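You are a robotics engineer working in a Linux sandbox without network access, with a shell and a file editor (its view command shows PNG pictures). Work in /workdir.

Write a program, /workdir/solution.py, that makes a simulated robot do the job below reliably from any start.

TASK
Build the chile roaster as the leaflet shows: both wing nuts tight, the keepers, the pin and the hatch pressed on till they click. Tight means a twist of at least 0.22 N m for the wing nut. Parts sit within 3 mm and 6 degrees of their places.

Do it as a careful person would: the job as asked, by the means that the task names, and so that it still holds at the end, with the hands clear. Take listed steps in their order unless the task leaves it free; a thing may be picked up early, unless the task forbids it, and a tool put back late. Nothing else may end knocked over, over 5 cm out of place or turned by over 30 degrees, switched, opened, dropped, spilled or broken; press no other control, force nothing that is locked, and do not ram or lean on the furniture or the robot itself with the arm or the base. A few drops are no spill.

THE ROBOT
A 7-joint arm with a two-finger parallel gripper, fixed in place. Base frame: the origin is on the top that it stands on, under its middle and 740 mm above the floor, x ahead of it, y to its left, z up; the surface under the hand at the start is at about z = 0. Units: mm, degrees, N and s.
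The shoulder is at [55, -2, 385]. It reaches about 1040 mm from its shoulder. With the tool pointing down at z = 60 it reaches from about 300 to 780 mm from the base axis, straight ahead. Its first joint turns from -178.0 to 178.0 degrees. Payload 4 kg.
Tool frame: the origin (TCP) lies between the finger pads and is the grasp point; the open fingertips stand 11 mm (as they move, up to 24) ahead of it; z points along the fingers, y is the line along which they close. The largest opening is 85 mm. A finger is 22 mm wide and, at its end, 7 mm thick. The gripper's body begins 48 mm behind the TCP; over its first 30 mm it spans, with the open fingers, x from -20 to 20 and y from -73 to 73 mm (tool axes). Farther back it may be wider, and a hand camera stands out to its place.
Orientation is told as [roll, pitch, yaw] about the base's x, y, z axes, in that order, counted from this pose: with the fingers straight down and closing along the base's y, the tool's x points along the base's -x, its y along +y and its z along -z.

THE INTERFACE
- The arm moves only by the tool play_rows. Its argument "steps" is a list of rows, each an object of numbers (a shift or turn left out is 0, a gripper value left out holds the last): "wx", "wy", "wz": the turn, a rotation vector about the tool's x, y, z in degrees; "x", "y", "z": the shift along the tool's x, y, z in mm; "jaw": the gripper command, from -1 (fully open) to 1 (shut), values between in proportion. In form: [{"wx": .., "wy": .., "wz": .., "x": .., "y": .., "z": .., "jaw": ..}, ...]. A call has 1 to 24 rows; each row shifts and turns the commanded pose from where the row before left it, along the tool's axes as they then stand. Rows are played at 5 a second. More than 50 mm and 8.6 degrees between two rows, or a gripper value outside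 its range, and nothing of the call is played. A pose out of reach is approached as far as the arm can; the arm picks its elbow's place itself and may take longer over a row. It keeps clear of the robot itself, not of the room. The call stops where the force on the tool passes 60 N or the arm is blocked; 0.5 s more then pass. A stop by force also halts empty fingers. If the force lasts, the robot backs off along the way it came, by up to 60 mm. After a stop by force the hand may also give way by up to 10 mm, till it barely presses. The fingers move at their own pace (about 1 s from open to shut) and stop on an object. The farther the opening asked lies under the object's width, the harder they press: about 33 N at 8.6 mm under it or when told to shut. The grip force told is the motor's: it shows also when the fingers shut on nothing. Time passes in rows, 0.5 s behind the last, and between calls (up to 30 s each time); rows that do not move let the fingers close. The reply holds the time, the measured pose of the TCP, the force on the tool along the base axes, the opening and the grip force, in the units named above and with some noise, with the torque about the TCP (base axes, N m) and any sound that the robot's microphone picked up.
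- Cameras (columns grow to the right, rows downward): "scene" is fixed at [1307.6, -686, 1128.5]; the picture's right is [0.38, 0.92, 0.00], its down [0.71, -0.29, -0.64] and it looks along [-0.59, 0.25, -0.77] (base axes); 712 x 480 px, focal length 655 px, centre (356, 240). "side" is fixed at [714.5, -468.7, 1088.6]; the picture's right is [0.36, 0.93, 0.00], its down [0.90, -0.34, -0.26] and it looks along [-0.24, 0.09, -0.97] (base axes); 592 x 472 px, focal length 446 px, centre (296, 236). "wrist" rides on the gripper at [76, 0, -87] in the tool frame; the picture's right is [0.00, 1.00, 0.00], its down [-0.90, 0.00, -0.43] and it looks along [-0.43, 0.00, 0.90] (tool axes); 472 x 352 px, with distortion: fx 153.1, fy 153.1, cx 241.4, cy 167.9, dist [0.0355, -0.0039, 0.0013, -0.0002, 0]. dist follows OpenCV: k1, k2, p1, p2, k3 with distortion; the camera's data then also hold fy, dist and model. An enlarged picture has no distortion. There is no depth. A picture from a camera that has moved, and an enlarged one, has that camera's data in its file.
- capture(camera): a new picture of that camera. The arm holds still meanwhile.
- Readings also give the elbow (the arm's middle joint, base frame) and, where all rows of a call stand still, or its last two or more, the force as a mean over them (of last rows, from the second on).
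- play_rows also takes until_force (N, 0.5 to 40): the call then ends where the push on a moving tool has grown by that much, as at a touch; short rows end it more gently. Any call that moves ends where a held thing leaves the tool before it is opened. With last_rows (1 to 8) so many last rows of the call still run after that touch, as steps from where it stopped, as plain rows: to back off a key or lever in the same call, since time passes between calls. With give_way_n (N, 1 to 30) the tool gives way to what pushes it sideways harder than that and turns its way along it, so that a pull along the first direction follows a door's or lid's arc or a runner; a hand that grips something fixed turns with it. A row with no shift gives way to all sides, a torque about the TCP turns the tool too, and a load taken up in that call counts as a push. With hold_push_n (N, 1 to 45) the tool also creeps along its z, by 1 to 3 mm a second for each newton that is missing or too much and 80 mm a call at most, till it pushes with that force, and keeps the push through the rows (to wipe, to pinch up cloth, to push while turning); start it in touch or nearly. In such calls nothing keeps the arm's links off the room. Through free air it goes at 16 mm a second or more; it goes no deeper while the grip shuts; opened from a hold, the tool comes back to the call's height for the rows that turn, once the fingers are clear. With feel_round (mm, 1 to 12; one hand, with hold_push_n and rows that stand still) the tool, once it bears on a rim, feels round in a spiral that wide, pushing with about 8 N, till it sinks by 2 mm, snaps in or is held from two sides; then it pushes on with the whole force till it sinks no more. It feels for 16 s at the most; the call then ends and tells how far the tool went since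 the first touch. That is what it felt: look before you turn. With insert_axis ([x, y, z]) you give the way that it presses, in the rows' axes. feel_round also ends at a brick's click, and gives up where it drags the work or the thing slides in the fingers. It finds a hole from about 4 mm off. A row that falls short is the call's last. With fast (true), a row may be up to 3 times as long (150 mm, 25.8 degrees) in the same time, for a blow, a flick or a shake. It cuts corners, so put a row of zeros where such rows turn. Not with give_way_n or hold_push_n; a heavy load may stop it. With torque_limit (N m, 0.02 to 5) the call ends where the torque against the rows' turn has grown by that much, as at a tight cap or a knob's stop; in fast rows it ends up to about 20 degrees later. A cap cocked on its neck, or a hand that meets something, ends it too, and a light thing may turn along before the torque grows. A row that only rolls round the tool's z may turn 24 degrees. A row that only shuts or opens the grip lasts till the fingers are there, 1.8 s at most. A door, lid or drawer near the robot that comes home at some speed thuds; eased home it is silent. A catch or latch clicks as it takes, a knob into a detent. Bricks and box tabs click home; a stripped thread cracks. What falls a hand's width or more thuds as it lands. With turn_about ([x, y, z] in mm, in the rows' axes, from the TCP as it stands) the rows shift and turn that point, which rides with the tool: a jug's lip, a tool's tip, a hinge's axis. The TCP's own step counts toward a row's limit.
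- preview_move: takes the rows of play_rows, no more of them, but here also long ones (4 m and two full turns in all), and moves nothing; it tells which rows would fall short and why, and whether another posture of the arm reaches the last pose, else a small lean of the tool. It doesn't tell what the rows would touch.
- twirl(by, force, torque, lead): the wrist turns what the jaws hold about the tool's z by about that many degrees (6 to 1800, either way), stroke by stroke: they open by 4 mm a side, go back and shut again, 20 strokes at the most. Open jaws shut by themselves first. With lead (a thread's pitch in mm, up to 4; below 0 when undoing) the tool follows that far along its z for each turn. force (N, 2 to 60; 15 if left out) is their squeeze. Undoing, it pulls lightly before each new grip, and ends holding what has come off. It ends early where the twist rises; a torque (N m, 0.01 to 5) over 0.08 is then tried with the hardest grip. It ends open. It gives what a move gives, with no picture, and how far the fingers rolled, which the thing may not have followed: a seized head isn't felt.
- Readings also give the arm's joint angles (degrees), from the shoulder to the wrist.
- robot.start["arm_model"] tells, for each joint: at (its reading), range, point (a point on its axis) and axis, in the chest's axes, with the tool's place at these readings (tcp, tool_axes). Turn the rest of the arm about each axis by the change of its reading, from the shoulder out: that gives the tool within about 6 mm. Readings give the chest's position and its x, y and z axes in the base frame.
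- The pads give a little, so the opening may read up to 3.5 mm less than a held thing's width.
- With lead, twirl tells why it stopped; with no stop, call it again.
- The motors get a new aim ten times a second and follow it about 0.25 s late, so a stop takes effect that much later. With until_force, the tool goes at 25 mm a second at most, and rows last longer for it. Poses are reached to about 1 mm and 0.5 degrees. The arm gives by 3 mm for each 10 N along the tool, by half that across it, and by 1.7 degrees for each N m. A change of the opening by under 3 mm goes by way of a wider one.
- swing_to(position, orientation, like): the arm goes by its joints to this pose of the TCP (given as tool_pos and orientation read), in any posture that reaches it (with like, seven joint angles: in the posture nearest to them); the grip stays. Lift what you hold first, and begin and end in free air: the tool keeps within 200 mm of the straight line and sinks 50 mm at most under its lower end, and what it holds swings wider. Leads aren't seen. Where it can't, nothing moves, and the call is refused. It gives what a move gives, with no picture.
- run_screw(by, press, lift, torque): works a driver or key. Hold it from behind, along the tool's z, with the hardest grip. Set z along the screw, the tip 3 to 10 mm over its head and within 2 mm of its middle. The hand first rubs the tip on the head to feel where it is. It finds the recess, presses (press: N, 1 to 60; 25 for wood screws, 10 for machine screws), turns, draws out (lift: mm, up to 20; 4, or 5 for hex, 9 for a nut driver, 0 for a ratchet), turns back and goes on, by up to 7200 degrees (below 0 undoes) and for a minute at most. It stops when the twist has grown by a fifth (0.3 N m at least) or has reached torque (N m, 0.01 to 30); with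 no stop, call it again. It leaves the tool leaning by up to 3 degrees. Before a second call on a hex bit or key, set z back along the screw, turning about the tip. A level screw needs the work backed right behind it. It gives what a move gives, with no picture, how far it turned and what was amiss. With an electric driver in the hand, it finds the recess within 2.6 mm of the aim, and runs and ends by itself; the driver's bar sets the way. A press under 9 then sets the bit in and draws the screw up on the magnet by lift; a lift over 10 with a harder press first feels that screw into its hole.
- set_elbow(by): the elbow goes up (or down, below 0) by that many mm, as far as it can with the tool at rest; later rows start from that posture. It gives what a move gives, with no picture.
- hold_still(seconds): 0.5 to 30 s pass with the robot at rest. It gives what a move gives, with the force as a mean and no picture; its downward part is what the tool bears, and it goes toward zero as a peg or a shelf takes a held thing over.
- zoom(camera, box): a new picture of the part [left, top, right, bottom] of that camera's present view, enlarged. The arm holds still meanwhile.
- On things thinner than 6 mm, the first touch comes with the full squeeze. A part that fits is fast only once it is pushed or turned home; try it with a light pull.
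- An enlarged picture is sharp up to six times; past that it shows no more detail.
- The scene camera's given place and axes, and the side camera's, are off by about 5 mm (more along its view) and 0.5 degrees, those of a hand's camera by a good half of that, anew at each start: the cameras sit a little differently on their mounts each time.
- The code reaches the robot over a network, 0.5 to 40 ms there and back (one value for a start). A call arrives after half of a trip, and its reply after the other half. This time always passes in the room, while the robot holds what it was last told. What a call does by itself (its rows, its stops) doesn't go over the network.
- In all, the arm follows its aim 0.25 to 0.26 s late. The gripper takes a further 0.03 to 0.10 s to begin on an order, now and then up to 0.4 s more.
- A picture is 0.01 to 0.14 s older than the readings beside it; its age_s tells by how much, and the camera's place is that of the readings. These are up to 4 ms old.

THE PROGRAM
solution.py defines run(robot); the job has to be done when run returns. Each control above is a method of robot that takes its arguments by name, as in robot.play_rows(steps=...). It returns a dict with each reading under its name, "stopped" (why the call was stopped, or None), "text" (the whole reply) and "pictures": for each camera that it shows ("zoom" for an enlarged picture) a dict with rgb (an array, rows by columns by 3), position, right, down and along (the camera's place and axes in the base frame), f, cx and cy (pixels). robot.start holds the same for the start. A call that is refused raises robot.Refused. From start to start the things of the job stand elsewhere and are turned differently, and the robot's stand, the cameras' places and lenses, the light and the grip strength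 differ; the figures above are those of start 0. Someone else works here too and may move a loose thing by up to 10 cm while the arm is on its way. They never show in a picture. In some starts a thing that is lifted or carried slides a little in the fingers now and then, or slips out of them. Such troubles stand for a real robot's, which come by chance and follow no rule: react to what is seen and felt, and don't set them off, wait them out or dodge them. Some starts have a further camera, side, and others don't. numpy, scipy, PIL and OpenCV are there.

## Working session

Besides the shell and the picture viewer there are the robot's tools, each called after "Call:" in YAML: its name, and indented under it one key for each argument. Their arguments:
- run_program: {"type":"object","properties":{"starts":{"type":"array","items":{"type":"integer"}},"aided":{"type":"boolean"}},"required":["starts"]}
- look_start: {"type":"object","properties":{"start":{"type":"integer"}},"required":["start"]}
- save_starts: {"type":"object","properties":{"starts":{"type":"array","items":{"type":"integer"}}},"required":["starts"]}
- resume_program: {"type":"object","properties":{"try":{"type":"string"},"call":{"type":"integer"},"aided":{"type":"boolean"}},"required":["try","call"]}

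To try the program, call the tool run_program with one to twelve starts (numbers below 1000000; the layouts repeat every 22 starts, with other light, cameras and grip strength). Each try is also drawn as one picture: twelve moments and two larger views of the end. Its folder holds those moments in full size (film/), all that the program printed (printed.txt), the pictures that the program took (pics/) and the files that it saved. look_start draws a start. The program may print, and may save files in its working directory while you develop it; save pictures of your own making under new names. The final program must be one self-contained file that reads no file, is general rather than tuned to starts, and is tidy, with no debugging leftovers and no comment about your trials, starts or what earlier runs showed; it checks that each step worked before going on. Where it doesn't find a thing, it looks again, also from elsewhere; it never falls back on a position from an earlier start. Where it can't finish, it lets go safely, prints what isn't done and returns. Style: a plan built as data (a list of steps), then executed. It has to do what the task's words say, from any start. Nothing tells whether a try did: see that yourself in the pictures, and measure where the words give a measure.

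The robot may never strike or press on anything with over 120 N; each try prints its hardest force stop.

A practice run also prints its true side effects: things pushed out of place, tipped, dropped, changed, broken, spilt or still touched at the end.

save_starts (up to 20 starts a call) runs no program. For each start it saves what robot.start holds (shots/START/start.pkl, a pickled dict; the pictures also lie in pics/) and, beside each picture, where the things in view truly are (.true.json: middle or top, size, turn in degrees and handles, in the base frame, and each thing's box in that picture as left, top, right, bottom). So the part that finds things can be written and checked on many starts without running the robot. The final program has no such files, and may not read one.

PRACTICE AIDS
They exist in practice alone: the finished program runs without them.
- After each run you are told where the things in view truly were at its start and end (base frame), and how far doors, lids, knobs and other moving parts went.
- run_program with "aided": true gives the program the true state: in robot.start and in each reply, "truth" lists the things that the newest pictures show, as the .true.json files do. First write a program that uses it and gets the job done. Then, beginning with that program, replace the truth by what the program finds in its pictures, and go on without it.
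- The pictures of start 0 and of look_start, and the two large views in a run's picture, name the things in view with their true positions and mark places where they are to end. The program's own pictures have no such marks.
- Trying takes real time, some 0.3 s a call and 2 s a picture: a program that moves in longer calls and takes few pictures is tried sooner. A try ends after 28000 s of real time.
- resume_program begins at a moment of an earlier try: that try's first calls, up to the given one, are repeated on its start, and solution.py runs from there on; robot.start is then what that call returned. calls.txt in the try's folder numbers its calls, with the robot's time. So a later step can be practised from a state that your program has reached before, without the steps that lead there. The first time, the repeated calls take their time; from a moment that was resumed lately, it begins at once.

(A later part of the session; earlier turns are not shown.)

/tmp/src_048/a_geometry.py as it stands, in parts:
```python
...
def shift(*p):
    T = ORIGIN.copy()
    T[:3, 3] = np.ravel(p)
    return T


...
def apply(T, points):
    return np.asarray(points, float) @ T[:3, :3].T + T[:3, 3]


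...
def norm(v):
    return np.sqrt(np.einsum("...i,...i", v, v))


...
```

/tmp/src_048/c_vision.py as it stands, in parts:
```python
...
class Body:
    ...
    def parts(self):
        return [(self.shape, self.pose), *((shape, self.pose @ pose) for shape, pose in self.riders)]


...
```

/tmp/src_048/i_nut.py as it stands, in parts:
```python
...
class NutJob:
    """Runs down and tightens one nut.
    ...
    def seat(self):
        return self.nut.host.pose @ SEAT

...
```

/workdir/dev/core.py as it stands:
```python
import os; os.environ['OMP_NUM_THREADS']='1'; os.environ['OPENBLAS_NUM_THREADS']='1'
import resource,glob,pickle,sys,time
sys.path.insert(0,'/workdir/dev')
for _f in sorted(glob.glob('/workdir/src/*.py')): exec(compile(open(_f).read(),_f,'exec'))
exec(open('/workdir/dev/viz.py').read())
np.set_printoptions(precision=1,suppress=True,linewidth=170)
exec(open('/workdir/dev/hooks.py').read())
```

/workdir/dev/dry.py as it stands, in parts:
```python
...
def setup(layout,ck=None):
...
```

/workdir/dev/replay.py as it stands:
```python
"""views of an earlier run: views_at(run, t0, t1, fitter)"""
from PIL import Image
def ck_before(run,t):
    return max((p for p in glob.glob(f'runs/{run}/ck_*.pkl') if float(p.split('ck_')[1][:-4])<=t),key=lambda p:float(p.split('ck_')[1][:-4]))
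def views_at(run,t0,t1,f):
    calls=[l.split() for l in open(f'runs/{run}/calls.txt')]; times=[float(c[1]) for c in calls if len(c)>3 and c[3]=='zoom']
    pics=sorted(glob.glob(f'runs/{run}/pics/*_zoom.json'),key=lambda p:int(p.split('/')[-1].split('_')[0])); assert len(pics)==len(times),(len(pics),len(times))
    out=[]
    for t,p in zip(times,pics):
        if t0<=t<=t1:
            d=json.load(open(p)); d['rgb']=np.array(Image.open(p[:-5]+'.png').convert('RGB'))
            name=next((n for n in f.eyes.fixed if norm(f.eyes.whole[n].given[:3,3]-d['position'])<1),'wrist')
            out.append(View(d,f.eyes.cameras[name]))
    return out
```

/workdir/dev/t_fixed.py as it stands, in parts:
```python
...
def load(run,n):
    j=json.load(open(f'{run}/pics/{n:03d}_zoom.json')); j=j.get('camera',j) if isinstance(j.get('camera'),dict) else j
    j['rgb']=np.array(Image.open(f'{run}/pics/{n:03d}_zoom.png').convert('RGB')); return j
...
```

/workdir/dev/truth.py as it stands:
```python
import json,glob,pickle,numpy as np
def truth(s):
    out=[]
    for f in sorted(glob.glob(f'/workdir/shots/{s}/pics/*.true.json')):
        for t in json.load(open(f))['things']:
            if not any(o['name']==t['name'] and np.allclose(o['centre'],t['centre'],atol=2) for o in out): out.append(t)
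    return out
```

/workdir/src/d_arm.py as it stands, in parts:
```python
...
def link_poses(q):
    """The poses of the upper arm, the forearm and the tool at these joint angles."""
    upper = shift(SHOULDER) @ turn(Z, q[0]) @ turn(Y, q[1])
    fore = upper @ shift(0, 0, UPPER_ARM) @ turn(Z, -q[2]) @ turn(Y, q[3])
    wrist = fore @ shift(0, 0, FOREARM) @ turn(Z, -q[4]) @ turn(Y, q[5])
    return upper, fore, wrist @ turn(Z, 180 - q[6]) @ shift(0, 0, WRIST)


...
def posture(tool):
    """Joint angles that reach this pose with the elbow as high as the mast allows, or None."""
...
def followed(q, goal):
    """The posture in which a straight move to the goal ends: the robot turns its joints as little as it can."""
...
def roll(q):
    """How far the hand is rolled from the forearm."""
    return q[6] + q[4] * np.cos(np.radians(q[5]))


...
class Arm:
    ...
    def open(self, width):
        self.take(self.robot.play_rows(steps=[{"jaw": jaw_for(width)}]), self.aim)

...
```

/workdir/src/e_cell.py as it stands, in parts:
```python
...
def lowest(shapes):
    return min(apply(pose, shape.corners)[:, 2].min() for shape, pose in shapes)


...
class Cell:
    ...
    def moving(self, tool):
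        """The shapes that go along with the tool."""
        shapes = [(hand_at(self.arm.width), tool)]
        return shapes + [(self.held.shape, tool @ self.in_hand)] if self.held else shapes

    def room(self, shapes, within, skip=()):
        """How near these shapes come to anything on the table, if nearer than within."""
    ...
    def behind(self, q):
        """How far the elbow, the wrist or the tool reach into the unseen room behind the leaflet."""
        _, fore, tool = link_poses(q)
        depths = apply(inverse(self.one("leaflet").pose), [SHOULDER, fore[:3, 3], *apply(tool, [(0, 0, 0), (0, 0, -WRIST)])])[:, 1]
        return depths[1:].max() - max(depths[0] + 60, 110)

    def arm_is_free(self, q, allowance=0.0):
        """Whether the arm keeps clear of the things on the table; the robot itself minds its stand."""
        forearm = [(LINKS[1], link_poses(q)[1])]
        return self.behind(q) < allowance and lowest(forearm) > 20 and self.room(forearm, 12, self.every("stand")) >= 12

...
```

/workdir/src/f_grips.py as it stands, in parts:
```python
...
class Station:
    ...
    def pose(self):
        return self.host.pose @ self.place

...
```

```bash
cd /workdir && cat src/i_nut.py; grep -n "BUG" -B12 -A14 runs/059_start43/log.txt | cut -c1-200 | head -80
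```

```text
# ----------------------------------------------------------------------------
# Wing nuts. The upright leaves no room to twirl the hand, so the nut goes down
# by short strokes, each with the hold that suits the way its wings stand.
# ----------------------------------------------------------------------------

PITCH, THREAD = 1.0, 6.0
SEAT = shift(0, 0, FOOT_TOP - PLATE_TOP)     # of a nut on its upright
SNUG, FELT, FIRM, TIGHT = 0.13, 0.17, 0.27, 0.35     # N m
STIFFENING = 0.007           # a snug nut gains at least so many N m for each degree
HUB_LAG = 23.0               # the wings trail a hold on the hub by this angle
LIFT = 21.0


@dataclass(eq=False)
class Hold:
    """pose: the tool in the nut's frame. gain: how far the nut turns beyond the hand. bears: the twist that it can give."""
    pose: np.ndarray
    opening: float
    cost: float
    gain: float
    bears: float
    press: float = 0.0

    def at(self, angle):
        """The tool over the seat. The weak hold on one wing leans out as it nears the upright."""
        lean = 0 if self.bears > SNUG else np.clip(abs(angle) - 52, 0, 42)
        return turn(Z, angle) @ turn_about((14, 0, 17.5), Y, lean) @ self.pose


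def make_holds():
    """Holds on one wing, pressing on both wings, on hub and wing, and across the wings so that shutting turns the nut."""
    holds = []
    for side in (0, 180):
        def tips(lag, out, up, lean, width):
            return turn(Z, -lag) @ shift(out, 0, up) @ turn(Y, lean) @ turn(Z, side) @ DOWN @ shift(0, 0, -tip_reach(width))

        holds.append(Hold(tips(0, 19.8, 11, 0, 3), 13, 0, 0, SNUG))
        holds.append(Hold(tips(0, 10, 12.9, 0, 3), 13, 8, -16, TIGHT, press=10))
        for lean, out, up in ((0, 8, 3), (8, 8, 3.7), (15, 8, 4.8), (22, 7, 6), (30, 5, 7.4)):
            holds.append(Hold(tips(15, out, up, lean, 14), 24, lean / 3, -10, TIGHT if lean > 10 else FIRM))
        for lean, (lag, opening) in itertools.product((0, 8, 15, 22), ((86, 43), (77, 43), (66, 42), (54, 39), (40, 33))):
            gain = (lag - HUB_LAG) * np.clip((82 - lag) / 20, 0, 1)
            holds.append(Hold(tips(lag, 0, 4.5 + lean / 10, lean, 14), opening, lean / 2 + max(0, lag - 66), gain, FIRM))
    return holds


HOLDS = make_holds()


class NutJob:
    """Runs down and tightens one nut.

    failures counts each hold's strokes that failed or left it short of tight; drags those, by their start, that moved the base.
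    barred holds the strokes that the arm has found no way to.
    """

    def __init__(self, fitter, nut):
        self.cell, self.arm, self.eyes, self.nut = fitter.cell, fitter.arm, fitter.eyes, nut
        self.roll_at, self.failures, self.drags = functools.cache(self.roll_at), collections.Counter(), collections.Counter()
        self.tightness, self.turned, self.barred = 0.0, 0.0, set()

    @property
    def seat(self):
        return self.nut.host.pose @ SEAT

    @property
    def level(self):
        """The seat, raised to where the nut now is."""
        return self.seat @ shift(0, 0, self.height(self.nut.pose))

    def height(self, pose):
        return np.clip((inverse(self.seat) @ pose)[2, 3], 0, THREAD + 1)

    def angle(self, pose):
        """How far this pose is turned about the stud."""
        pose = inverse(self.seat) @ pose
        return np.degrees(np.arctan2(-pose[0, 1], pose[1, 1]))

    def look(self):
        """Finds the build and the way the wings stand; returns whether the nut was seen."""
        eyes, nut, bodies = self.eyes, self.nut, []
        views = [eyes.zoom("wrist", apply(self.seat, box((-30, 22), (-36, 36), (0, 25))), 0)]
        eyes.refit_build(views)
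        for extra in range(0, 180, 15):
            bodies.append(Body(nut.shape, nut.pose @ turn(Z, extra), (0.1, 0.1, 10, 0.25, 0.25, 1)))
            fit(bodies[-1:], views, self.cell.scenery(nut), reach=3)
            if bodies[-1].support > 0.85:
                break
        body = max(bodies, key=lambda body: body.support)
        trace("nut", [body], views, [nut.pose])
        if body.support > 0.6:
            nut.pose = self.seat @ shift(0, 0, self.height(blend(nut.pose, body.pose, 0.25))) @ turn(Z, self.angle(body.pose))
        return body.support > 0.6

    def find_nut(self):
        self.eyes.come_to_see(self.nut)
        if not self.look() and not any(self.eyes.go_and_see(self.nut, distance) and self.look() for distance in (190, 260)):
            if self.turned < 360:
                self.cell.things.remove(self.nut)
            raise Setback("the nut isn't seen on its stud")

    def roll_at(self, hold, angle):
        """The hand's roll with this hold on the nut at this angle; None if there is no room."""
        tool = self.seat @ hold.at(angle)
        opened = hand_at(hold.opening)
        if self.cell.can_reach(tool) and self.cell.can_reach(shift(0, 0, LIFT + THREAD) @ tool):
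            if self.cell.room([(opened, tool), (opened, shift(0, 0, LIFT) @ tool)], 1.5, [self.nut]) >= 1.5:
                return roll(posture(tool))
        return None

    def best_stroke(self, snug):
        """The hold that turns the nut farthest, or a snug one hardest, with the angles where its stroke starts and ends."""
        options = []
        for hold, start in itertools.product(HOLDS, wrap(self.angle(self.nut.pose) + np.array([0, 180]))):
            end = first = 4 * int(np.ceil(start / 4 - 0.35))
            unfit = (hold.bears == SNUG if snug else hold.press) or (hold, round(start / 20)) in self.barred
            if unfit or self.roll_at(hold, first) is None:
                continue
            while self.roll_at(hold, end - 4) is not None and abs(self.roll_at(hold, end - 4) - self.roll_at(hold, end)) < 60:
                end -= 4
            if start - end > 5 and self.cell.can_reach(shift(0, 0, LIFT) @ self.level @ hold.at(start)):
                worth = start - end + hold.gain
                if snug:
                    worth = min(start - end + min(0, hold.gain), 35) + 18 * (hold.bears == TIGHT)
                else:
                    worth *= 0.7 ** self.drags[hold, round(start / 45)] ** 2
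                detour = abs(self.roll_at(hold, first) - roll(self.arm.joints)) / (40 if snug else 12)
                options.append((worth - hold.cost - detour - 12 * self.failures[hold], hold, start, end))
        if not options:
            raise Setback("there is no room to turn the nut")
        return max(options, key=lambda option: option[0])[1:]

    def twist(self):
        return (self.arm.torque + cross(self.arm.pose[:3, 3] - self.seat[:3, 3], self.arm.force) / 1000)[2]

    def wrench(self, hold, path, angle, end):
        """Turns a snug nut on in small steps while the hold lasts; returns the angle reached and the most twist held."""
        arm, twists = self.arm, []
        while (hold.press or arm.width > 11) and angle - 3 >= end and sum(twists[-3:]) < 3 * TIGHT:
            angle -= 3
            arm.follow([path(angle)], rest=2)
            twists.append(self.twist())
            note("  ", angle, twists[-1], arm.width, arm.force)
        for _ in range(4):
            arm.follow([arm.aim])
            twists.append(self.twist())
        note("  rest", twists[-4:])
        return angle, np.convolve(twists, np.full(4, 0.25), "valid").max()

    def stroke(self, hold, start, end):
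        """Turns the nut until it is tight or the stroke ends; returns the twist that it took, if it is snug."""
        arm, nut, level = self.arm, self.nut, self.level

        def path(angle, up=-hold.press):
            return shift(0, 0, up) @ level @ hold.at(angle)

        def arc(first, last, stride, *up):
            return thinned([path(angle, *up) for angle in np.linspace(first, last, 90)], stride)

        if abs(arm.width - hold.opening) > 3:
            arm.open(hold.opening)
        self.cell.travel(path(start, LIFT), rest=1)
        angle, twist = start, 0.0
        if arm.line(path(start, 0), 5, until_force=6):
            widths = [*np.arange(hold.opening - 5, 6, -5), 0, 0]
            shutting = [path(start - 0.2 * i, 0) for i in range(1, len(widths) + 1)]
            pressing = [path(start - 0.2 * len(widths), -depth) for depth in np.arange(2, hold.press + 1, 2)]
            turning = arc(start - 0.2 * len(widths), end, 4.2 if self.drags[hold, round(start / 45)] else 8.2)
            arm.follow(shutting + pressing + turning, widths=widths, torque_limit=SNUG)
            angle = start - 120 + wrap(self.angle(arm.pose) - self.angle(path(start)) + 120)
            note("stroke", HOLDS.index(hold), start, end, "to", angle, "w", arm.width, arm.force, "q3", arm.joints[2], arm.stopped and arm.stopped[:50])
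            if "torque" in (arm.stopped or ""):
                angle, twist = self.wrench(hold, path, angle, end) if hold.bears > SNUG else (angle, SNUG)
                note("twist", twist)
            turned = start - angle + hold.gain * np.clip((36 - arm.width) / 21, 0, 1) ** 0.5
            nut.pose = level @ shift(0, 0, -turned / 360 * PITCH) @ turn(Z, start - turned)
            self.turned += turned
            if hold.press:
                arm.line(path(angle + 6, 0), 3)
            arm.open(min(hold.opening, arm.width + 10))
        else:
            note("landed", arm.force)
        square = start - ((self.angle(path(start)) + 90) % 180 - 90)
        back = np.clip(square if hold.bears > SNUG else 0, angle, start)
        arm.follow([path(angle, LIFT / 2), path(angle, LIFT), path(angle, LIFT), *arc(angle, back, 16, LIFT)], fast=True)
        return twist

    def is_tight(self, twist, turned):
        """Judges by the twist that a stroke met, or by an earlier one and how far the nut has turned since."""
        if twist < FELT and turned > 8:
            self.tightness = 0.0
        elif self.tightness > FELT:
            self.tightness += STIFFENING * min(turned, 12)
        self.tightness = max(self.tightness, twist)
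        note("tightness", self.tightness, twist, turned) if twist else 0
        return self.tightness >= max(FIRM, 0.32 - 0.01 * self.failures.total())

    def run(self):
        twist = 0.0
        self.roll_at.cache_clear()
        self.barred.clear()
        self.find_nut()
        for _ in range(80):
            seat, (hold, start, end) = self.seat, self.best_stroke(twist > 0.6 * SNUG or self.tightness > FELT)
            try:
                twist = self.stroke(hold, start, end)
            except NoWay:
                self.barred.add((hold, round(start / 20)))
                continue
            except Setback:
                self.failures[hold] += 2
                raise
            self.find_nut()
            note("nut at", self.angle(self.nut.pose), self.height(self.nut.pose), "total", self.turned, "drag", apart(seat, self.seat)[0])
            if self.is_tight(twist, (start - self.angle(self.nut.pose) + 30) % 180 - 30):
                return
            self.failures[hold] += twist > FELT
            self.drags[hold, round(start / 45)] += apart(seat, self.seat)[0] > 1.7
        raise Setback("the nut doesn't get tight")
```

```bash
cd /workdir && cat runs/059_start43/printed.txt; grep -n "Traceback" -B14 -A34 runs/059_start43/log.txt | cut -c1-170 | head -90; grep -n "def thinned" -A14 src/a_geometry.py
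```

```text
left wing nut: the fingers missed the nut
The left wing nut took a twist of 0.37 N m.
BUG Refused('row 1 steps farther than a row can; nothing moved')
tightening the right wing nut: row 1 steps farther than a row can; nothing moved
The right wing nut took a twist of 0.36 N m.
The roaster is built.
304-789 fit107 build d [-0.23 0.82 0] r [0 0 -0.28] sup 1 240 
305-789 fit108 nut d [0.04 -0.07 0] r [-0 -0 1.39] sup 0.94 141 
306-789 nut at -90.57 5.76 total 102.38 drag 1.31
307-798 stroke 14 89.43 36 to 36.13 w 14 [-0.6 1.1 -0.1] q3 15.9 None
308-802 fit109 build d [0.45 0.24 0] r [0 0 -0.28] sup 1 229 
309-802 fit110 nut d [0.04 0.01 0.05] r [-0 -0 -11.48] sup 0.93 151 
310-802 nut at -9.75 5.53 total 190.08 drag 1.1
311-809 stroke 0 -9.75 -92 to -91.71 w 4 [0.9 2.7 -0.1] q3 49.7 None
312-814 fit111 build d [-0.2 0.19 0] r [0 0 -0.07] sup 0.99 278 
313-814 fit112 nut d [0.04 -0 0.1] r [-0 -0 0.79] sup 0.93 141 
314-814 nut at -90.92 5.33 total 272.04 drag 0.32
315-814   way 55 1 2 [10 41 2 125 -4 14 -53] [-37 52 0 141 -109 40 -159]
316-816   way 95 2 3 [11 35 3 124 -4 20 -53] [-17 43 0 142 -118 39 -173]
317-833 stroke 0 89.08 -92 to 48.16 w 4.1 [0.3 -0.9 0.6] q3 -2.6 None
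318:Traceback (most recent call last):
319-  File "/workdir/src/j_plan.py", line 117, in run
320-    step.do(fitter)
321-    ~~~~~~~^^^^^^^^
322-  File "/workdir/src/j_plan.py", line 43, in do
323-    fitter.jobs.setdefault(nut, NutJob(fitter, nut)).run()
324-    ~~~~~~~~~~~~~~~~~~~~~~~~~~~~~~~~~~~~~~~~~~~~~~~~~~~~^^
325-  File "/workdir/src/i_nut.py", line 208, in run
326-    twist = self.stroke(hold, start, end)
327-  File "/workdir/src/i_nut.py", line 187, in stroke
328-    arm.follow([path(angle, LIFT / 2), path(angle, LIFT), path(angle, LIFT), *arc(angle, back, 16, LIFT)], fast=True)
329-    ~~~~~~~~~~^^^^^^^^^^^^^^^^^^^^^^^^^^^^^^^^^^^^^^^^^^^^^^^^^^^^^^^^^^^^^^^^^^^^^^^^^^^^^^^^^^^^^^^^^^^^^^^^^^^^^^^
330-  File "/workdir/src/d_arm.py", line 121, in follow
331-    self.take(self.robot.play_rows(steps=rows[first:first + 24], **options), poses[:first + 25][-1])
332-              ~~~~~~~~~~~~~~~~~~~~^^^^^^^^^^^^^^^^^^^^^^^^^^^^^^^^^^^^^^^^^
335-           ~~~~~~~~~~~~^^
338-Refused: row 1 steps farther than a row can; nothing moved
339-834 SETBACK tightening the right wing nut row 1 steps farther than a row can; nothing moved
340-842   way 135 1 1 [-2 79 -30 28 -152 -117 -42] [1 17 -0 119 -0 43 -0]
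341-854 fit113 build d [15.55 -2.94 0] r [-0 -0 1.65] sup 0.14 2826 3
342-854 spot base 0.7 [593.23 -38.89 24.18] [0 -0 1]
343-854 fit114 build d [-0.03 0.18 0] r [-0 0 0.03] sup 0.88 2932 
344-854 fit115 spreader d [0 -0 -0] r [-0 0 -0] sup 0.99 668 
345-854 fit116 hatch d [0 -0 0] r [-0 0 0] sup 0.98 660 
346-854 fit117 drum d [0 -0 -0] r [-0 0 -0] sup 0.85 977 
347-854 fit118 holder d [0 -0 -0] r [0 -0 0] sup 0.85 1221 
348-854 fit119 crank d [0 0 0] r [-0 -0 -0] sup 0.87 546 
349-854 fit120 keeper d [0 0 -0] r [-0 0 0] sup 0.97 294 
350-854 fit121 keeper d [-0 -0 -0] r [-0 0 0] sup 0.91 408 
351-854 fit122 pin d [0 0 0] r [0 0 -0] sup 0.89 221 
352-854 CHECKPOINT tightening the right wing nut 854.4 cpu 43 rss 323
104:def thinned(poses, angle):
105-    """The fewest of these poses after the first that lie no more than this angle apart."""
106-    kept = [poses[0]]
107-    for pose, following in zip(poses[1:], poses[2:]):
108-        if apart(kept[-1], following)[1] > angle:
109-            kept.append(pose)
110-    return [*kept[1:], poses[-1]]
111-
112-
113-# ----------------------------------------------------------------------------
114-# Shapes: unions of convex pieces, with the edges that a camera can see.
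115-# ----------------------------------------------------------------------------
116-
117-
118-def box(x, y, z):
```

```bash
cd /workdir && for s in 42 43 64 65 86 220 221 230 231 237; do echo -n "$s: "; awk '/nut at/{n++; d=$NF; s+=d; if(d>m)m=d; if(d>1.7)k++} END{print n, "sum drag",s,"max",m,"n>1.7",k}' runs/059_start$s/log.txt; done; grep -n "nut at\|stroke\|CHECKPOINT" runs/059_start43/log.txt | awk '/CHECK/{print;next} /stroke/{s=$0;next} {if($NF>1.5) print s"\n   "$0}' | cut -c1-150
```

```text
42: 57 sum drag 63.45 max 6.13 n>1.7 9
43: 58 sum drag 62.82 max 3.67 n>1.7 15
64: 63 sum drag 69.75 max 3.19 n>1.7 10
65: 56 sum drag 67.42 max 3.93 n>1.7 11
86: 72 sum drag 66.49 max 2.93 n>1.7 6
220: 52 sum drag 65.16 max 2.89 n>1.7 15
221: 50 sum drag 39.01 max 2.44 n>1.7 3
230: 48 sum drag 61.36 max 4.75 n>1.7 11
231: 51 sum drag 57.64 max 2.6 n>1.7 11
237: 56 sum drag 59.28 max 3.64 n>1.7 12
28:48 CHECKPOINT left upright 47.9 cpu 21 rss 323
42:84 CHECKPOINT right upright 84 cpu 21 rss 323
56:118 CHECKPOINT left wing nut 117.5 cpu 22 rss 323
75:146 CHECKPOINT left wing nut 145.8 cpu 26 rss 323
89:186 CHECKPOINT tightening the left wing nut 186.1 cpu 27 rss 323
92:197 stroke 27 8.01 -92 to -91.96 w 3.8 [0.3 0.1 -0.7] q3 -15 None
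   95:202 nut at -90.37 5.64 total 99.97 drag 3.67
96:212 stroke 53 89.63 -12 to -12.22 w 13.9 [2.9 -2.5 -0.2] q3 -10.1 None
   99:216 nut at -35.59 5.25 total 218.83 drag 2.27
100:224 stroke 27 -35.59 -92 to -91.8 w 3.9 [-1.3 -0.7 -0.5] q3 -25.7 None
   103:228 nut at -92.54 4.98 total 275.04 drag 1.67
119:281 stroke 0 -10.22 -92 to -92.03 w 3.9 [0.2 0.7 -0.3] q3 -18.4 None
   122:287 nut at -91.64 4.56 total 450.59 drag 2.81
136:332 stroke 27 -6.59 -92 to -92.07 w 4 [-1.3 0.2 -0.2] q3 -9.5 None
   139:338 nut at -91.21 4 total 621.23 drag 1.57
157:399 stroke 27 89.06 -92 to -92.16 w 4.3 [-2 -0.3 -0.6] q3 -20.9 None
   160:404 nut at -90.65 2.98 total 974.85 drag 1.95
171:436 stroke 27 50.39 -92 to -92.1 w 4 [0.4 0.9 -2.5] q3 -26.9 None
   174:442 nut at -91.03 2.51 total 1155.73 drag 3.62
186:484 stroke 27 -9.98 -92 to -91.79 w 4.1 [-0.3 0 -0.3] q3 -8.7 None
   189:488 nut at -91.08 1.89 total 1332.93 drag 1.97
217:586 stroke 27 63.68 -92 to -92.35 w 4 [-1.3 -3.4 0.2] q3 -10.4 None
   220:591 nut at -91.91 0.93 total 1697.86 drag 1.92
233:639 stroke 0 -11.4 -92 to -91.99 w 4 [-0.5 -1 0.1] q3 -16.1 None
   236:644 nut at -91.39 0.62 total 1874.07 drag 1.86
254:694 stroke 27 -46.25 -92 to -91.13 w 3.8 [-1.1 -0.1 0.4] q3 -9 stopped in row 11: the torque grew by the amount a
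   258:699 nut at -90.54 0 total 2041.72 drag 2.49
270:724 stroke 32 -5.08 -48 to -19.45 w 13.9 [0 -1 0.3] q3 1.4 stopped in row 8: the torque grew by the amount as
   284:743 nut at -34.32 0 total 2159.88 drag 1.81
286:743 CHECKPOINT right wing nut 742.9 cpu 37 rss 323
300:774 CHECKPOINT tightening the right wing nut 774.1 cpu 38 rss 323
352:854 CHECKPOINT tightening the right wing nut 854.4 cpu 43 rss 323
359:888 stroke 0 88.75 -92 to -91.67 w 3.8 [-2 1.9 1.7] q3 43.5 None
   362:894 nut at -91.06 4.14 total 633.37 drag 1.76
391:986 stroke 0 89.11 -92 to -91.98 w 3.9 [-1.6 3.7 -2.2] q3 44.3 None
   394:993 nut at -91.95 2.55 total 1156.32 drag 2.58
422:1096 stroke 0 -34.88 -92 to -91.94 w 3.9 [0.7 1.3 0.2] q3 24.5 None
   425:1101 nut at -91.68 0.94 total 1680.12 drag 1.75
443:1173 stroke 27 -34.63 -92 to -91.81 w 3.8 [2.2 -0.6 -0.6] q3 20.1 None
   446:1178 nut at -90.94 0.09 total 2029.03 drag 1.96
463:1220 stroke 6 -28.34 -52 to -28.86 w 13.9 [-0.3 -0.5 1.3] q3 5 stopped in row 5: the torque grew by the amount as
   474:1235 nut at -31.97 0 total 2153.99 drag 3.14
476:1235 CHECKPOINT flame spreader 1234.6 cpu 49 rss 323
492:1281 CHECKPOINT drum 1280.8 cpu 50 rss 323
507:1317 CHECKPOINT left keeper 1316.6 cpu 51 rss 323
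524:1348 CHECKPOINT right keeper 1348.5 cpu 52 rss 323
542:1388 CHECKPOINT crank 1387.6 cpu 53 rss 323
568:1439 CHECKPOINT setting the crank true 1438.6 cpu 56 rss 323
578:1460 CHECKPOINT linch pin 1460.4 cpu 58 rss 323
599:1500 CHECKPOINT hatch 1500.4 cpu 59 rss 323
622:1540 CHECKPOINT making sure of the clicks 1539.6 cpu 61 rss 323
623:1540 CHECKPOINT turning the hatch uppermost 1539.6 cpu 61 rss 323
633:1563 CHECKPOINT making sure of the clicks once more 1563 cpu 63 rss 323
634:1563 CHECKPOINT leaving the holder where it stood 1563 cpu 63 rss 323
```

```bash
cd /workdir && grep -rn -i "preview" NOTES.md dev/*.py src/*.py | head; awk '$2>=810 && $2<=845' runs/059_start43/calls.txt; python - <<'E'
import pickle
s=pickle.load(open('shots/0/start.pkl','rb'))
for j in s['arm_model']['joints'] if 'joints' in s['arm_model'] else []: print(j['range'])
print(s['arm_model'].keys() if isinstance(s['arm_model'],dict) else s['arm_model'])
E
```

```text
526 810.0 s play_rows
527 813.0 s play_rows
528 814.4 s play_rows
529 814.4 s zoom
530 815.8 s play_rows
531 818.6 s swing_to
532 821.3 s swing_to
533 824.1 s swing_to
534 825.4 s play_rows
535 826.5 s play_rows
536 828.1 s play_rows
537 832.0 s play_rows
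538 832.7 s play_rows
539 833.7 s play_rows
540 839.0 s play_rows
541 842.2 s play_rows
542 845.0 s swing_to
dict_keys(['at', 'range', 'point', 'axis', 'slides', 'tcp', 'tool_axes'])
```

```bash
cd /workdir
cat > /tmp/t1.py <<'E'
exec(open('dev/dry.py').read().split("if __name__")[0])
exec(open('dev/replay.py').read())
np.set_printoptions(precision=1,suppress=True,linewidth=150)
r,f=setup(5,ck_before('059_start43',800))
print(r.start['arm_model']['range'])
nut=f.parts['right wing nut']; j=NutJob(f,nut); print(j.seat[:3,3], np.degrees(np.arctan2(j.seat[1,0],j.seat[0,0])))
h=HOLDS[0]; lv=j.seat@shift(0,0,5.3)
q=np.array([-17,43,0,142,-118,39,-173.]); print(link_poses(q)[2][:3,3])
q=followed(q,shift(0,0,LIFT)@lv@h.at(89)); print(q)
for a in range(89,-93,-6):
    T=lv@h.at(a); q=followed(q,T); p=posture(T)
    print(a,q,p,p is not None and round(roll(p)), round(norm(apply(T,(0,0,-WRIST))-SHOULDER)))
E
python /tmp/t1.py
```

```text
[[-175.0, 175.0], [-126.0, 126.0], [-175.0, 175.0], [2.0, 145.0], [-175.0, 175.0], [-117.0, 117.0], [-175.0, 175.0]]
[444.4   9.1  19. ] 142.07612893934729
[425.6  68.1 132. ]
[ -29.    54.3    4.6  134.2 -106.    42.5 -168.2]
89 [ -28.7   58.3    5.   133.3 -109.2   43.9 -164.3] [-32.6  58.1  -0.  133.3  69.5 -39.8  17.9] 71 307
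83 [ -21.7   55.2    5.8  136.8 -121.3   40.5 -165.3] [-26.2  55.   -0.  136.8  55.5 -36.4  19. ] 64 288
77 [ -14.4   52.     6.2  138.  -131.    34.9 -170. ] [-19.1  51.8  -0.  138.   43.8 -31.3  16.2] 54 281
71 [  -8.2   49.1    5.3  137.  -137.8   26.1 -177. ] [-12.2  48.9  -0.  137.   35.5 -23.6  10.5] 43 287
65 [  -4.5   46.8    2.5  133.9 -142.2   14.7 -184.6] [ -6.4  46.8   0.  133.9  32.  -13.6   1.5] 33 304
59 [  -4.1   45.8   -2.5  129.3 -145.5    1.8 -191. ] [ -2.2  45.7  -0.  129.3  61.6  -3.2 -38.5] 23 329
53 [  -5.5   46.2   -8.   123.6 -149.8  -10.8 -194.6] [  0.3  45.9  -0.  123.6  -1.9   9.4  16.6] 15 360
47 [  -4.8   46.3   -7.9  122.7 -153.   -12.5 -197.9] [  0.9  46.1   0.  122.7  -0.3  11.2   8.5] 8 365
41 [  -3.8   46.3   -6.9  122.7 -155.9  -12.2 -201.5] [  1.2  46.1   0.  122.7  -0.3  11.2   2.2] 2 365
35 [  -2.9   46.2   -6.   122.7 -158.8  -12.  -205. ] [  1.5  46.1   0.  122.7  -0.3  11.2  -4.2] -4 365
29 [  -1.9   46.2   -5.2  122.6 -161.7  -11.8 -208.5] [  1.9  46.1  -0.  122.6  -0.3  11.2 -10.5] -11 365
23 [  -1.    46.2   -4.4  122.5 -164.6  -11.7 -212. ] [  2.2  46.1   0.  122.5  -0.3  11.3 -16.8] -17 365
17 [  -0.1   46.2   -3.6  122.4 -167.5  -11.7 -215.5] [  2.5  46.1   0.  122.4  -0.3  11.4 -23.1] -23 366
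11 [   0.8   46.2   -2.8  122.2 -170.5  -11.7 -218.9] [  2.8  46.1   0.  122.2  -0.3  11.6 -29.4] -30 367
5 [   1.6   46.2   -1.9  122.  -173.4  -11.8 -222.4] [  3.   46.2  -0.  122.   -0.3  11.7 -35.7] -36 368
-1 [   2.5   46.2   -1.1  121.8 -176.3  -12.  -225.8] [  3.3  46.2   0.  121.8  -0.3  11.9 -41.9] -42 370
-7 [   3.3   46.3   -0.3  121.5 -179.2  -12.2 -229.2] [  3.5  46.3   0.  121.5  -0.3  12.2 -48.2] -48 371
-13 [   4.1   46.3    0.5  121.2 -182.1  -12.4 -232.6] [  3.7  46.3   0.  121.2  -0.3  12.4 -54.4] -55 373
-19 [   4.9   46.4    1.4  120.9 -184.9  -12.7 -236. ] [  3.9  46.4   0.  120.9  -0.3  12.7 -60.6] -61 374
-25 [   5.7   46.5    2.3  120.5 -187.8  -13.1 -239.4] [  4.   46.4  -0.  120.5  -0.2  13.  -66.7] -67 376
-31 [   6.5   46.6    3.3  120.1 -190.6  -13.5 -242.9] [  4.1  46.5  -0.  120.1  -0.2  13.3 -72.8] -73 378
-37 [   7.3   46.7    4.3  119.8 -193.3  -13.9 -246.3] [  4.2  46.6  -0.  119.8  -0.2  13.6 -78.9] -79 380
-43 [   8.1   46.8    5.4  119.4 -196.1  -14.4 -249.8] [  4.2  46.7  -0.  119.4  -0.2  13.9 -84.9] -85 382
-49 [   8.9   46.9    6.4  119.  -198.8  -15.  -253.2] [  4.3  46.7  -0.  119.   -0.2  14.2 -91. ] -91 384
-55 [  15.1   47.7   11.8  118.1 -201.1  -16.3 -259.7] [   6.7   47.     0.   118.1   10.9   15.6 -110.2] -100 389
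-61 [  26.1   50.3   21.2  115.3 -202.3  -20.9 -269.4] [  11.3   48.2   -0.   115.3   23.9   21.2 -132.8] -111 403
-67 [  34.6   54.4   29.2  110.9 -202.6  -28.2 -279. ] [  14.9   50.3   -0.   110.9   27.4   29.1 -145. ] -121 426
-73 [  40.2   59.3   35.2  105.  -202.3  -37.1 -288. ] [  17.5   53.2    0.   105.    26.9   38.3 -152. ] -131 456
-79 [  42.8   64.4   39.2   97.9 -201.6  -47.1 -296. ] [  19.    56.9   -0.    97.9   25.1   48.1 -156.5] -140 489
-85 [  43.2   69.4   41.7   89.8 -200.9  -57.7 -303.1] [  19.5   61.1   -0.    89.8   22.9   58.3 -159.7] -148 526
-91 [  41.7   74.5   43.1   80.9 -200.3  -68.7 -309.2] [  19.2   66.     0.    80.9   20.8   68.8 -162. ] -155 564
```

```bash
cd /workdir && cat > solution.py <<'E'
def run(robot):
    for steps in ([{"wz": 16}] * 22, [{"wz": -16}] * 22, [{"z": -20}] * 3, [{"x": -60}] * 12, [{"wy": 16}] * 10):
        r = robot.preview_move(steps=steps)
        print({k: (v if k != "pictures" else 0) for k, v in r.items()})
E
cat > /tmp/t2.py <<'E'
exec(open('dev/dry.py').read().split("if __name__")[0])
exec(open('dev/replay.py').read())
np.set_printoptions(precision=1,suppress=True,linewidth=150)
r,f=setup(5,ck_before('059_start42',1600)); c=f.cell
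for t in c.things: print(t.kind,t.middle, t.pose[:3,1] if t.kind=='leaflet' else '')
a=np.array([-12,36,-19,62,38,115,-6.]); b=np.array([0,48,0,103,-64,-30,44.])
r.width=18; f.arm.width=18
for q in np.linspace(a,b,12):
    T=link_poses(q)[2]; sh=c.moving(T)
    print(q,T[:3,3],round(lowest(sh)),round(c.room(sh,OPEN)),round(c.behind(q)),c.arm_is_free(q,20))
q=np.array([-5,84,-20,26,46,103,-10.]); print(link_poses(q)[2][:3,3],posture(link_poses(q)[2]),c.behind(q))
E
python /tmp/t2.py
```

```text
stand [ 10.   41.1 450. ] 
base [ 426.7 -236.    24.2] 
leaflet [511.7  55.3 131.2] [-0.1  1.  -0. ]
holder [ 804.5 -339.9   46. ] 
upright [ 308.8 -243.5   69.8] 
upright [ 544.4 -228.5   70.2] 
spreader [ 426.7 -236.1   22. ] 
hatch [187.1 -22.   15.1] 
keeper [ 519.3 -230.1  128.7] 
drum [ 443.8 -235.2  110.1] 
keeper [ 333.7 -241.9  128.3] 
pin [ 924.5 -219.3    6.8] 
nut [ 300.9 -244.    30.1] 
nut [ 552.4 -228.1   30.2] 
crank [ 658.3 -109.5   10.1] 
[-12.  36. -19.  62.  38. 115.  -6.] [ 466.8 -164.9  456.5] 426 32 -130 True
[-10.9  37.1 -17.3  65.7  28.7 101.8  -1.5] [ 506.3 -125.4  389.1] 359 32 -126 True
[ -9.8  38.2 -15.5  69.5  19.5  88.6   3.1] [542.8 -74.5 332.3] 304 32 -122 True
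[ -8.7  39.3 -13.8  73.2  10.2  75.5   7.6] [578.5 -20.3 288.9] 264 32 -118 True
[ -7.6  40.4 -12.1  76.9   0.9  62.3  12.2] [615.3  28.7 258.8] 233 32 -76 True
[ -6.5  41.5 -10.4  80.6  -8.4  49.1  16.7] [653.7  64.8 239.6] 211 27 -43 True
[ -5.5  42.5  -8.6  84.4 -17.6  35.9  21.3] [692.2  81.6 227.4] 198 8 -30 True
[ -4.4  43.6  -6.9  88.1 -26.9  22.7  25.8] [726.9  75.7 218.2] 189 10 -38 True
[ -3.3  44.7  -5.2  91.8 -36.2   9.5  30.4] [752.3  46.5 209.4] 181 30 -69 True
[ -2.2  45.8  -3.5  95.5 -45.5  -3.6  34.9] [761.9  -3.2 200.2] 173 32 -96 True
[ -1.1  46.9  -1.7  99.3 -54.7 -16.8  39.5] [750.3 -67.8 192.5] 167 32 -91 True
[  0.  48.   0. 103. -64. -30.  44.] [ 714.4 -139.1  190. ] 164 32 -86 True
[ 631.6 -153.1   92.4] [-1.2 83.3 -0.  26.  27.5 99.9 -5.8] -130.20211178680498
```

Call:
run_program:
  starts: [0]
  aided: true

```text
start 0: the program ran to its end; ended at 0 s after 5 calls; force stops 0; side effects: none; picture: runs/060_start0/film.png
truly, at the start (base frame, mm): roaster base middle [460.0, -285.0, 19.0], turned 0.0 degrees; roaster upright middle [697.0, -395.0, 56.0], turned 167.0 degrees; roaster upright middle [304.0, -410.0, 56.0], turned 93.0 degrees; flame spreader middle [198.0, -271.0, 8.0], turned 1.0 degrees; mesh drum middle [770.0, -159.0, 46.0], turned 13.0 degrees; crank middle [593.0, -447.0, 35.0], turned -37.0 degrees; wing nut middle [445.0, -89.0, 11.0], turned 143.0 degrees; axle keeper middle [897.0, -348.0, 9.0], turned -70.0 degrees; wing nut middle [219.0, -348.0, 11.0], turned -169.0 degrees; axle keeper middle [120.0, -374.0, 9.0], turned -82.0 degrees; drum hatch middle [284.0, -131.0, 15.0], turned -4.0 degrees; linch pin middle [721.0, -237.0, 19.0], turned -150.0 degrees
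truly, at the end (base frame, mm): roaster base middle [460.0, -285.0, 19.0], turned 0.0 degrees; roaster upright middle [697.0, -395.0, 56.0], turned 167.0 degrees; roaster upright middle [304.0, -410.0, 56.0], turned 93.0 degrees; flame spreader middle [198.0, -271.0, 8.0], turned 1.0 degrees; mesh drum middle [770.0, -159.0, 46.0], turned 13.0 degrees; crank middle [593.0, -447.0, 35.0], turned -37.0 degrees; wing nut middle [445.0, -89.0, 11.0], turned 143.0 degrees; axle keeper middle [897.0, -348.0, 9.0], turned -70.0 degrees; wing nut middle [219.0, -348.0, 11.0], turned -169.0 degrees; axle keeper middle [120.0, -374.0, 9.0], turned -82.0 degrees; drum hatch middle [284.0, -131.0, 15.0], turned -4.0 degrees; linch pin middle [721.0, -237.0, 19.0], turned -150.0 degrees
'foot_top_z': [0.0, 22.0]}, {'name': 'axle keeper', 'centre': [120.0, -374.0, 9.0], 'size': [16.0, 44.0, 17.0], 'yaw': -82.0, 'tilt': 0, 'foot_top_z': [0.0, 17.0]}, {'name': 'drum hatch', 'centre': [284.0, -131.0, 15.0], 'size': [116.0, 48.0, 30.0], 'yaw': -4.0, 'tilt': 0, 'foot_top_z': [0.0, 30.0]}, {'name': 'linch pin', 'centre': [721.0, -237.0, 19.0], 'size': [14.0, 14.0, 37.0], 'yaw': -150.0, 'tilt': 180, 'foot_top_z': [0.0, 37.0]}], 'pictures': 0}
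{'stopped': None, 'text': 'would fall short: row 7, 8, 9 (row 7: joint 6 at its end (1 is at the shoulder); short by 2.0 mm and 7.0 degrees; another posture of the arm reaches the last pose)', 'would fall short': 'row 7, 8, 9 (row 7: joint 6 at its end (1 is at the shoulder); short by 2.0 mm and 7.0 degrees; another posture of the arm reaches the last pose)', 'truth': [{'name': 'roaster base', 'centre': [460.0, -285.0, 19.0], 'size': [310.0, 140.0, 38.0], 'yaw': 0.0, 'tilt': 0, 'foot_top_z': [0.0, 38.0]}, {'name': 'roaster upright', 'centre': [697.0, -395.0, 56.0], 'size': [56.0, 90.0, 112.0], 'yaw': 167.0, 'tilt': 0, 'foot_top_z': [0.0, 112.0]}, {'name': 'roaster upright', 'centre': [304.0, -410.0, 56.0], 'size': [56.0, 90.0, 112.0], 'yaw': 93.0, 'tilt': 0, 'foot_top_z': [0.0, 112.0]}, {'name': 'flame spreader', 'centre': [198.0, -271.0, 8.0], 'size': [150.0, 54.0, 16.0], 'yaw': 1.0, 'tilt': 0, 'foot_top_z': [0.0, 16.0]}, {'name': 'mesh drum', 'centre': [770.0, -159.0, 46.0], 'size': [243.0, 106.0, 92.0], 'yaw': 13.0, 'tilt': 0, 'foot_top_z': [0.0, 92.0]}, {'name': 'crank', 'centre': [593.0, -447.0, 35.0], 'size': [66.0, 22.0, 71.0], 'yaw': -37.0, 'tilt': 1, 'foot_top_z': [-1.0, 72.0]}, {'name': 'wing nut', 'centre': [445.0, -89.0, 11.0], 'size': [36.0, 15.0, 22.0], 'yaw': 143.0, 'tilt': 0, 'foot_top_z': [0.0, 22.0]}, {'name': 'axle keeper', 'centre': [897.0, -348.0, 9.0], 'size': [16.0, 44.0, 17.0], 'yaw': -70.0, 'tilt': 0, 'foot_top_z': [0.0, 17.0]}, {'name': 'wing nut', 'centre': [219.0, -348.0, 11.0], 'size': [36.0, 15.0, 22.0], 'yaw': -169.0, 'tilt': 0, 'foot_top_z': [0.0, 22.0]}, {'name': 'axle keeper', 'centre': [120.0, -374.0, 9.0], 'size': [16.0, 44.0, 17.0], 'yaw': -82.0, 'tilt': 0, 'foot_top_z': [0.0, 17.0]}, {'name': 'drum hatch', 'centre': [284.0, -131.0, 15.0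], 'size': [116.0, 48.0, 30.0], 'yaw': -4.0, 'tilt': 0, 'foot_top_z': [0.0, 30.0]}, {'name': 'linch pin', 'centre': [721.0, -237.0, 19.0], 'size': [14.0, 14.0, 37.0], 'yaw': -150.0, 'tilt': 180, 'foot_top_z': [0.0, 37.0]}], 'pictures': 0}
```

```bash
cd /workdir && cp /tmp/built_048.py solution.py; sed "s/, 'truth'.*//" runs/060_start0/printed.txt | cut -c1-520
```

```text
{'stopped': None, 'text': 'would fall short: row 8, 9, 10, 11, 12, 13, 14, 15, 16, 17, 18, 19 (row 8: joint 6, 7 at its end (1 is at the shoulder); short by 1.0 mm and 9.0 degrees; another posture of the arm reaches the last pose)', 'would fall short': 'row 8, 9, 10, 11, 12, 13, 14, 15, 16, 17, 18, 19 (row 8: joint 6, 7 at its end (1 is at the shoulder); short by 1.0 mm and 9.0 degrees; another posture of the arm reaches the last pose)'
{'stopped': None, 'text': 'would fall short: row 22 (row 22: joint 6, 7 at its end (1 is at the shoulder); short by 1.0 mm and 8.0 degrees; another posture of the arm reaches the last pose)', 'would fall short': 'row 22 (row 22: joint 6, 7 at its end (1 is at the shoulder); short by 1.0 mm and 8.0 degrees; another posture of the arm reaches the last pose)'
{'stopped': None, 'text': 'every row is in reach', 'every row is in reach': ''
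{'stopped': None, 'text': 'would fall short: row 6, 7, 8, 9, 10, 11, 12 (row 6: joint 4 at its end (1 is at the shoulder); short by 18.0 mm and 0.0 degrees; no clear posture reaches the last pose from here)', 'would fall short': 'row 6, 7, 8, 9, 10, 11, 12 (row 6: joint 4 at its end (1 is at the shoulder); short by 18.0 mm and 0.0 degrees; no clear posture reaches the last pose from here)'
{'stopped': None, 'text': 'would fall short: row 7, 8, 9 (row 7: joint 6 at its end (1 is at the shoulder); short by 2.0 mm and 7.0 degrees; another posture of the arm reaches the last pose)', 'would fall short': 'row 7, 8, 9 (row 7: joint 6 at its end (1 is at the shoulder); short by 2.0 mm and 7.0 degrees; another posture of the arm reaches the last pose)'
```

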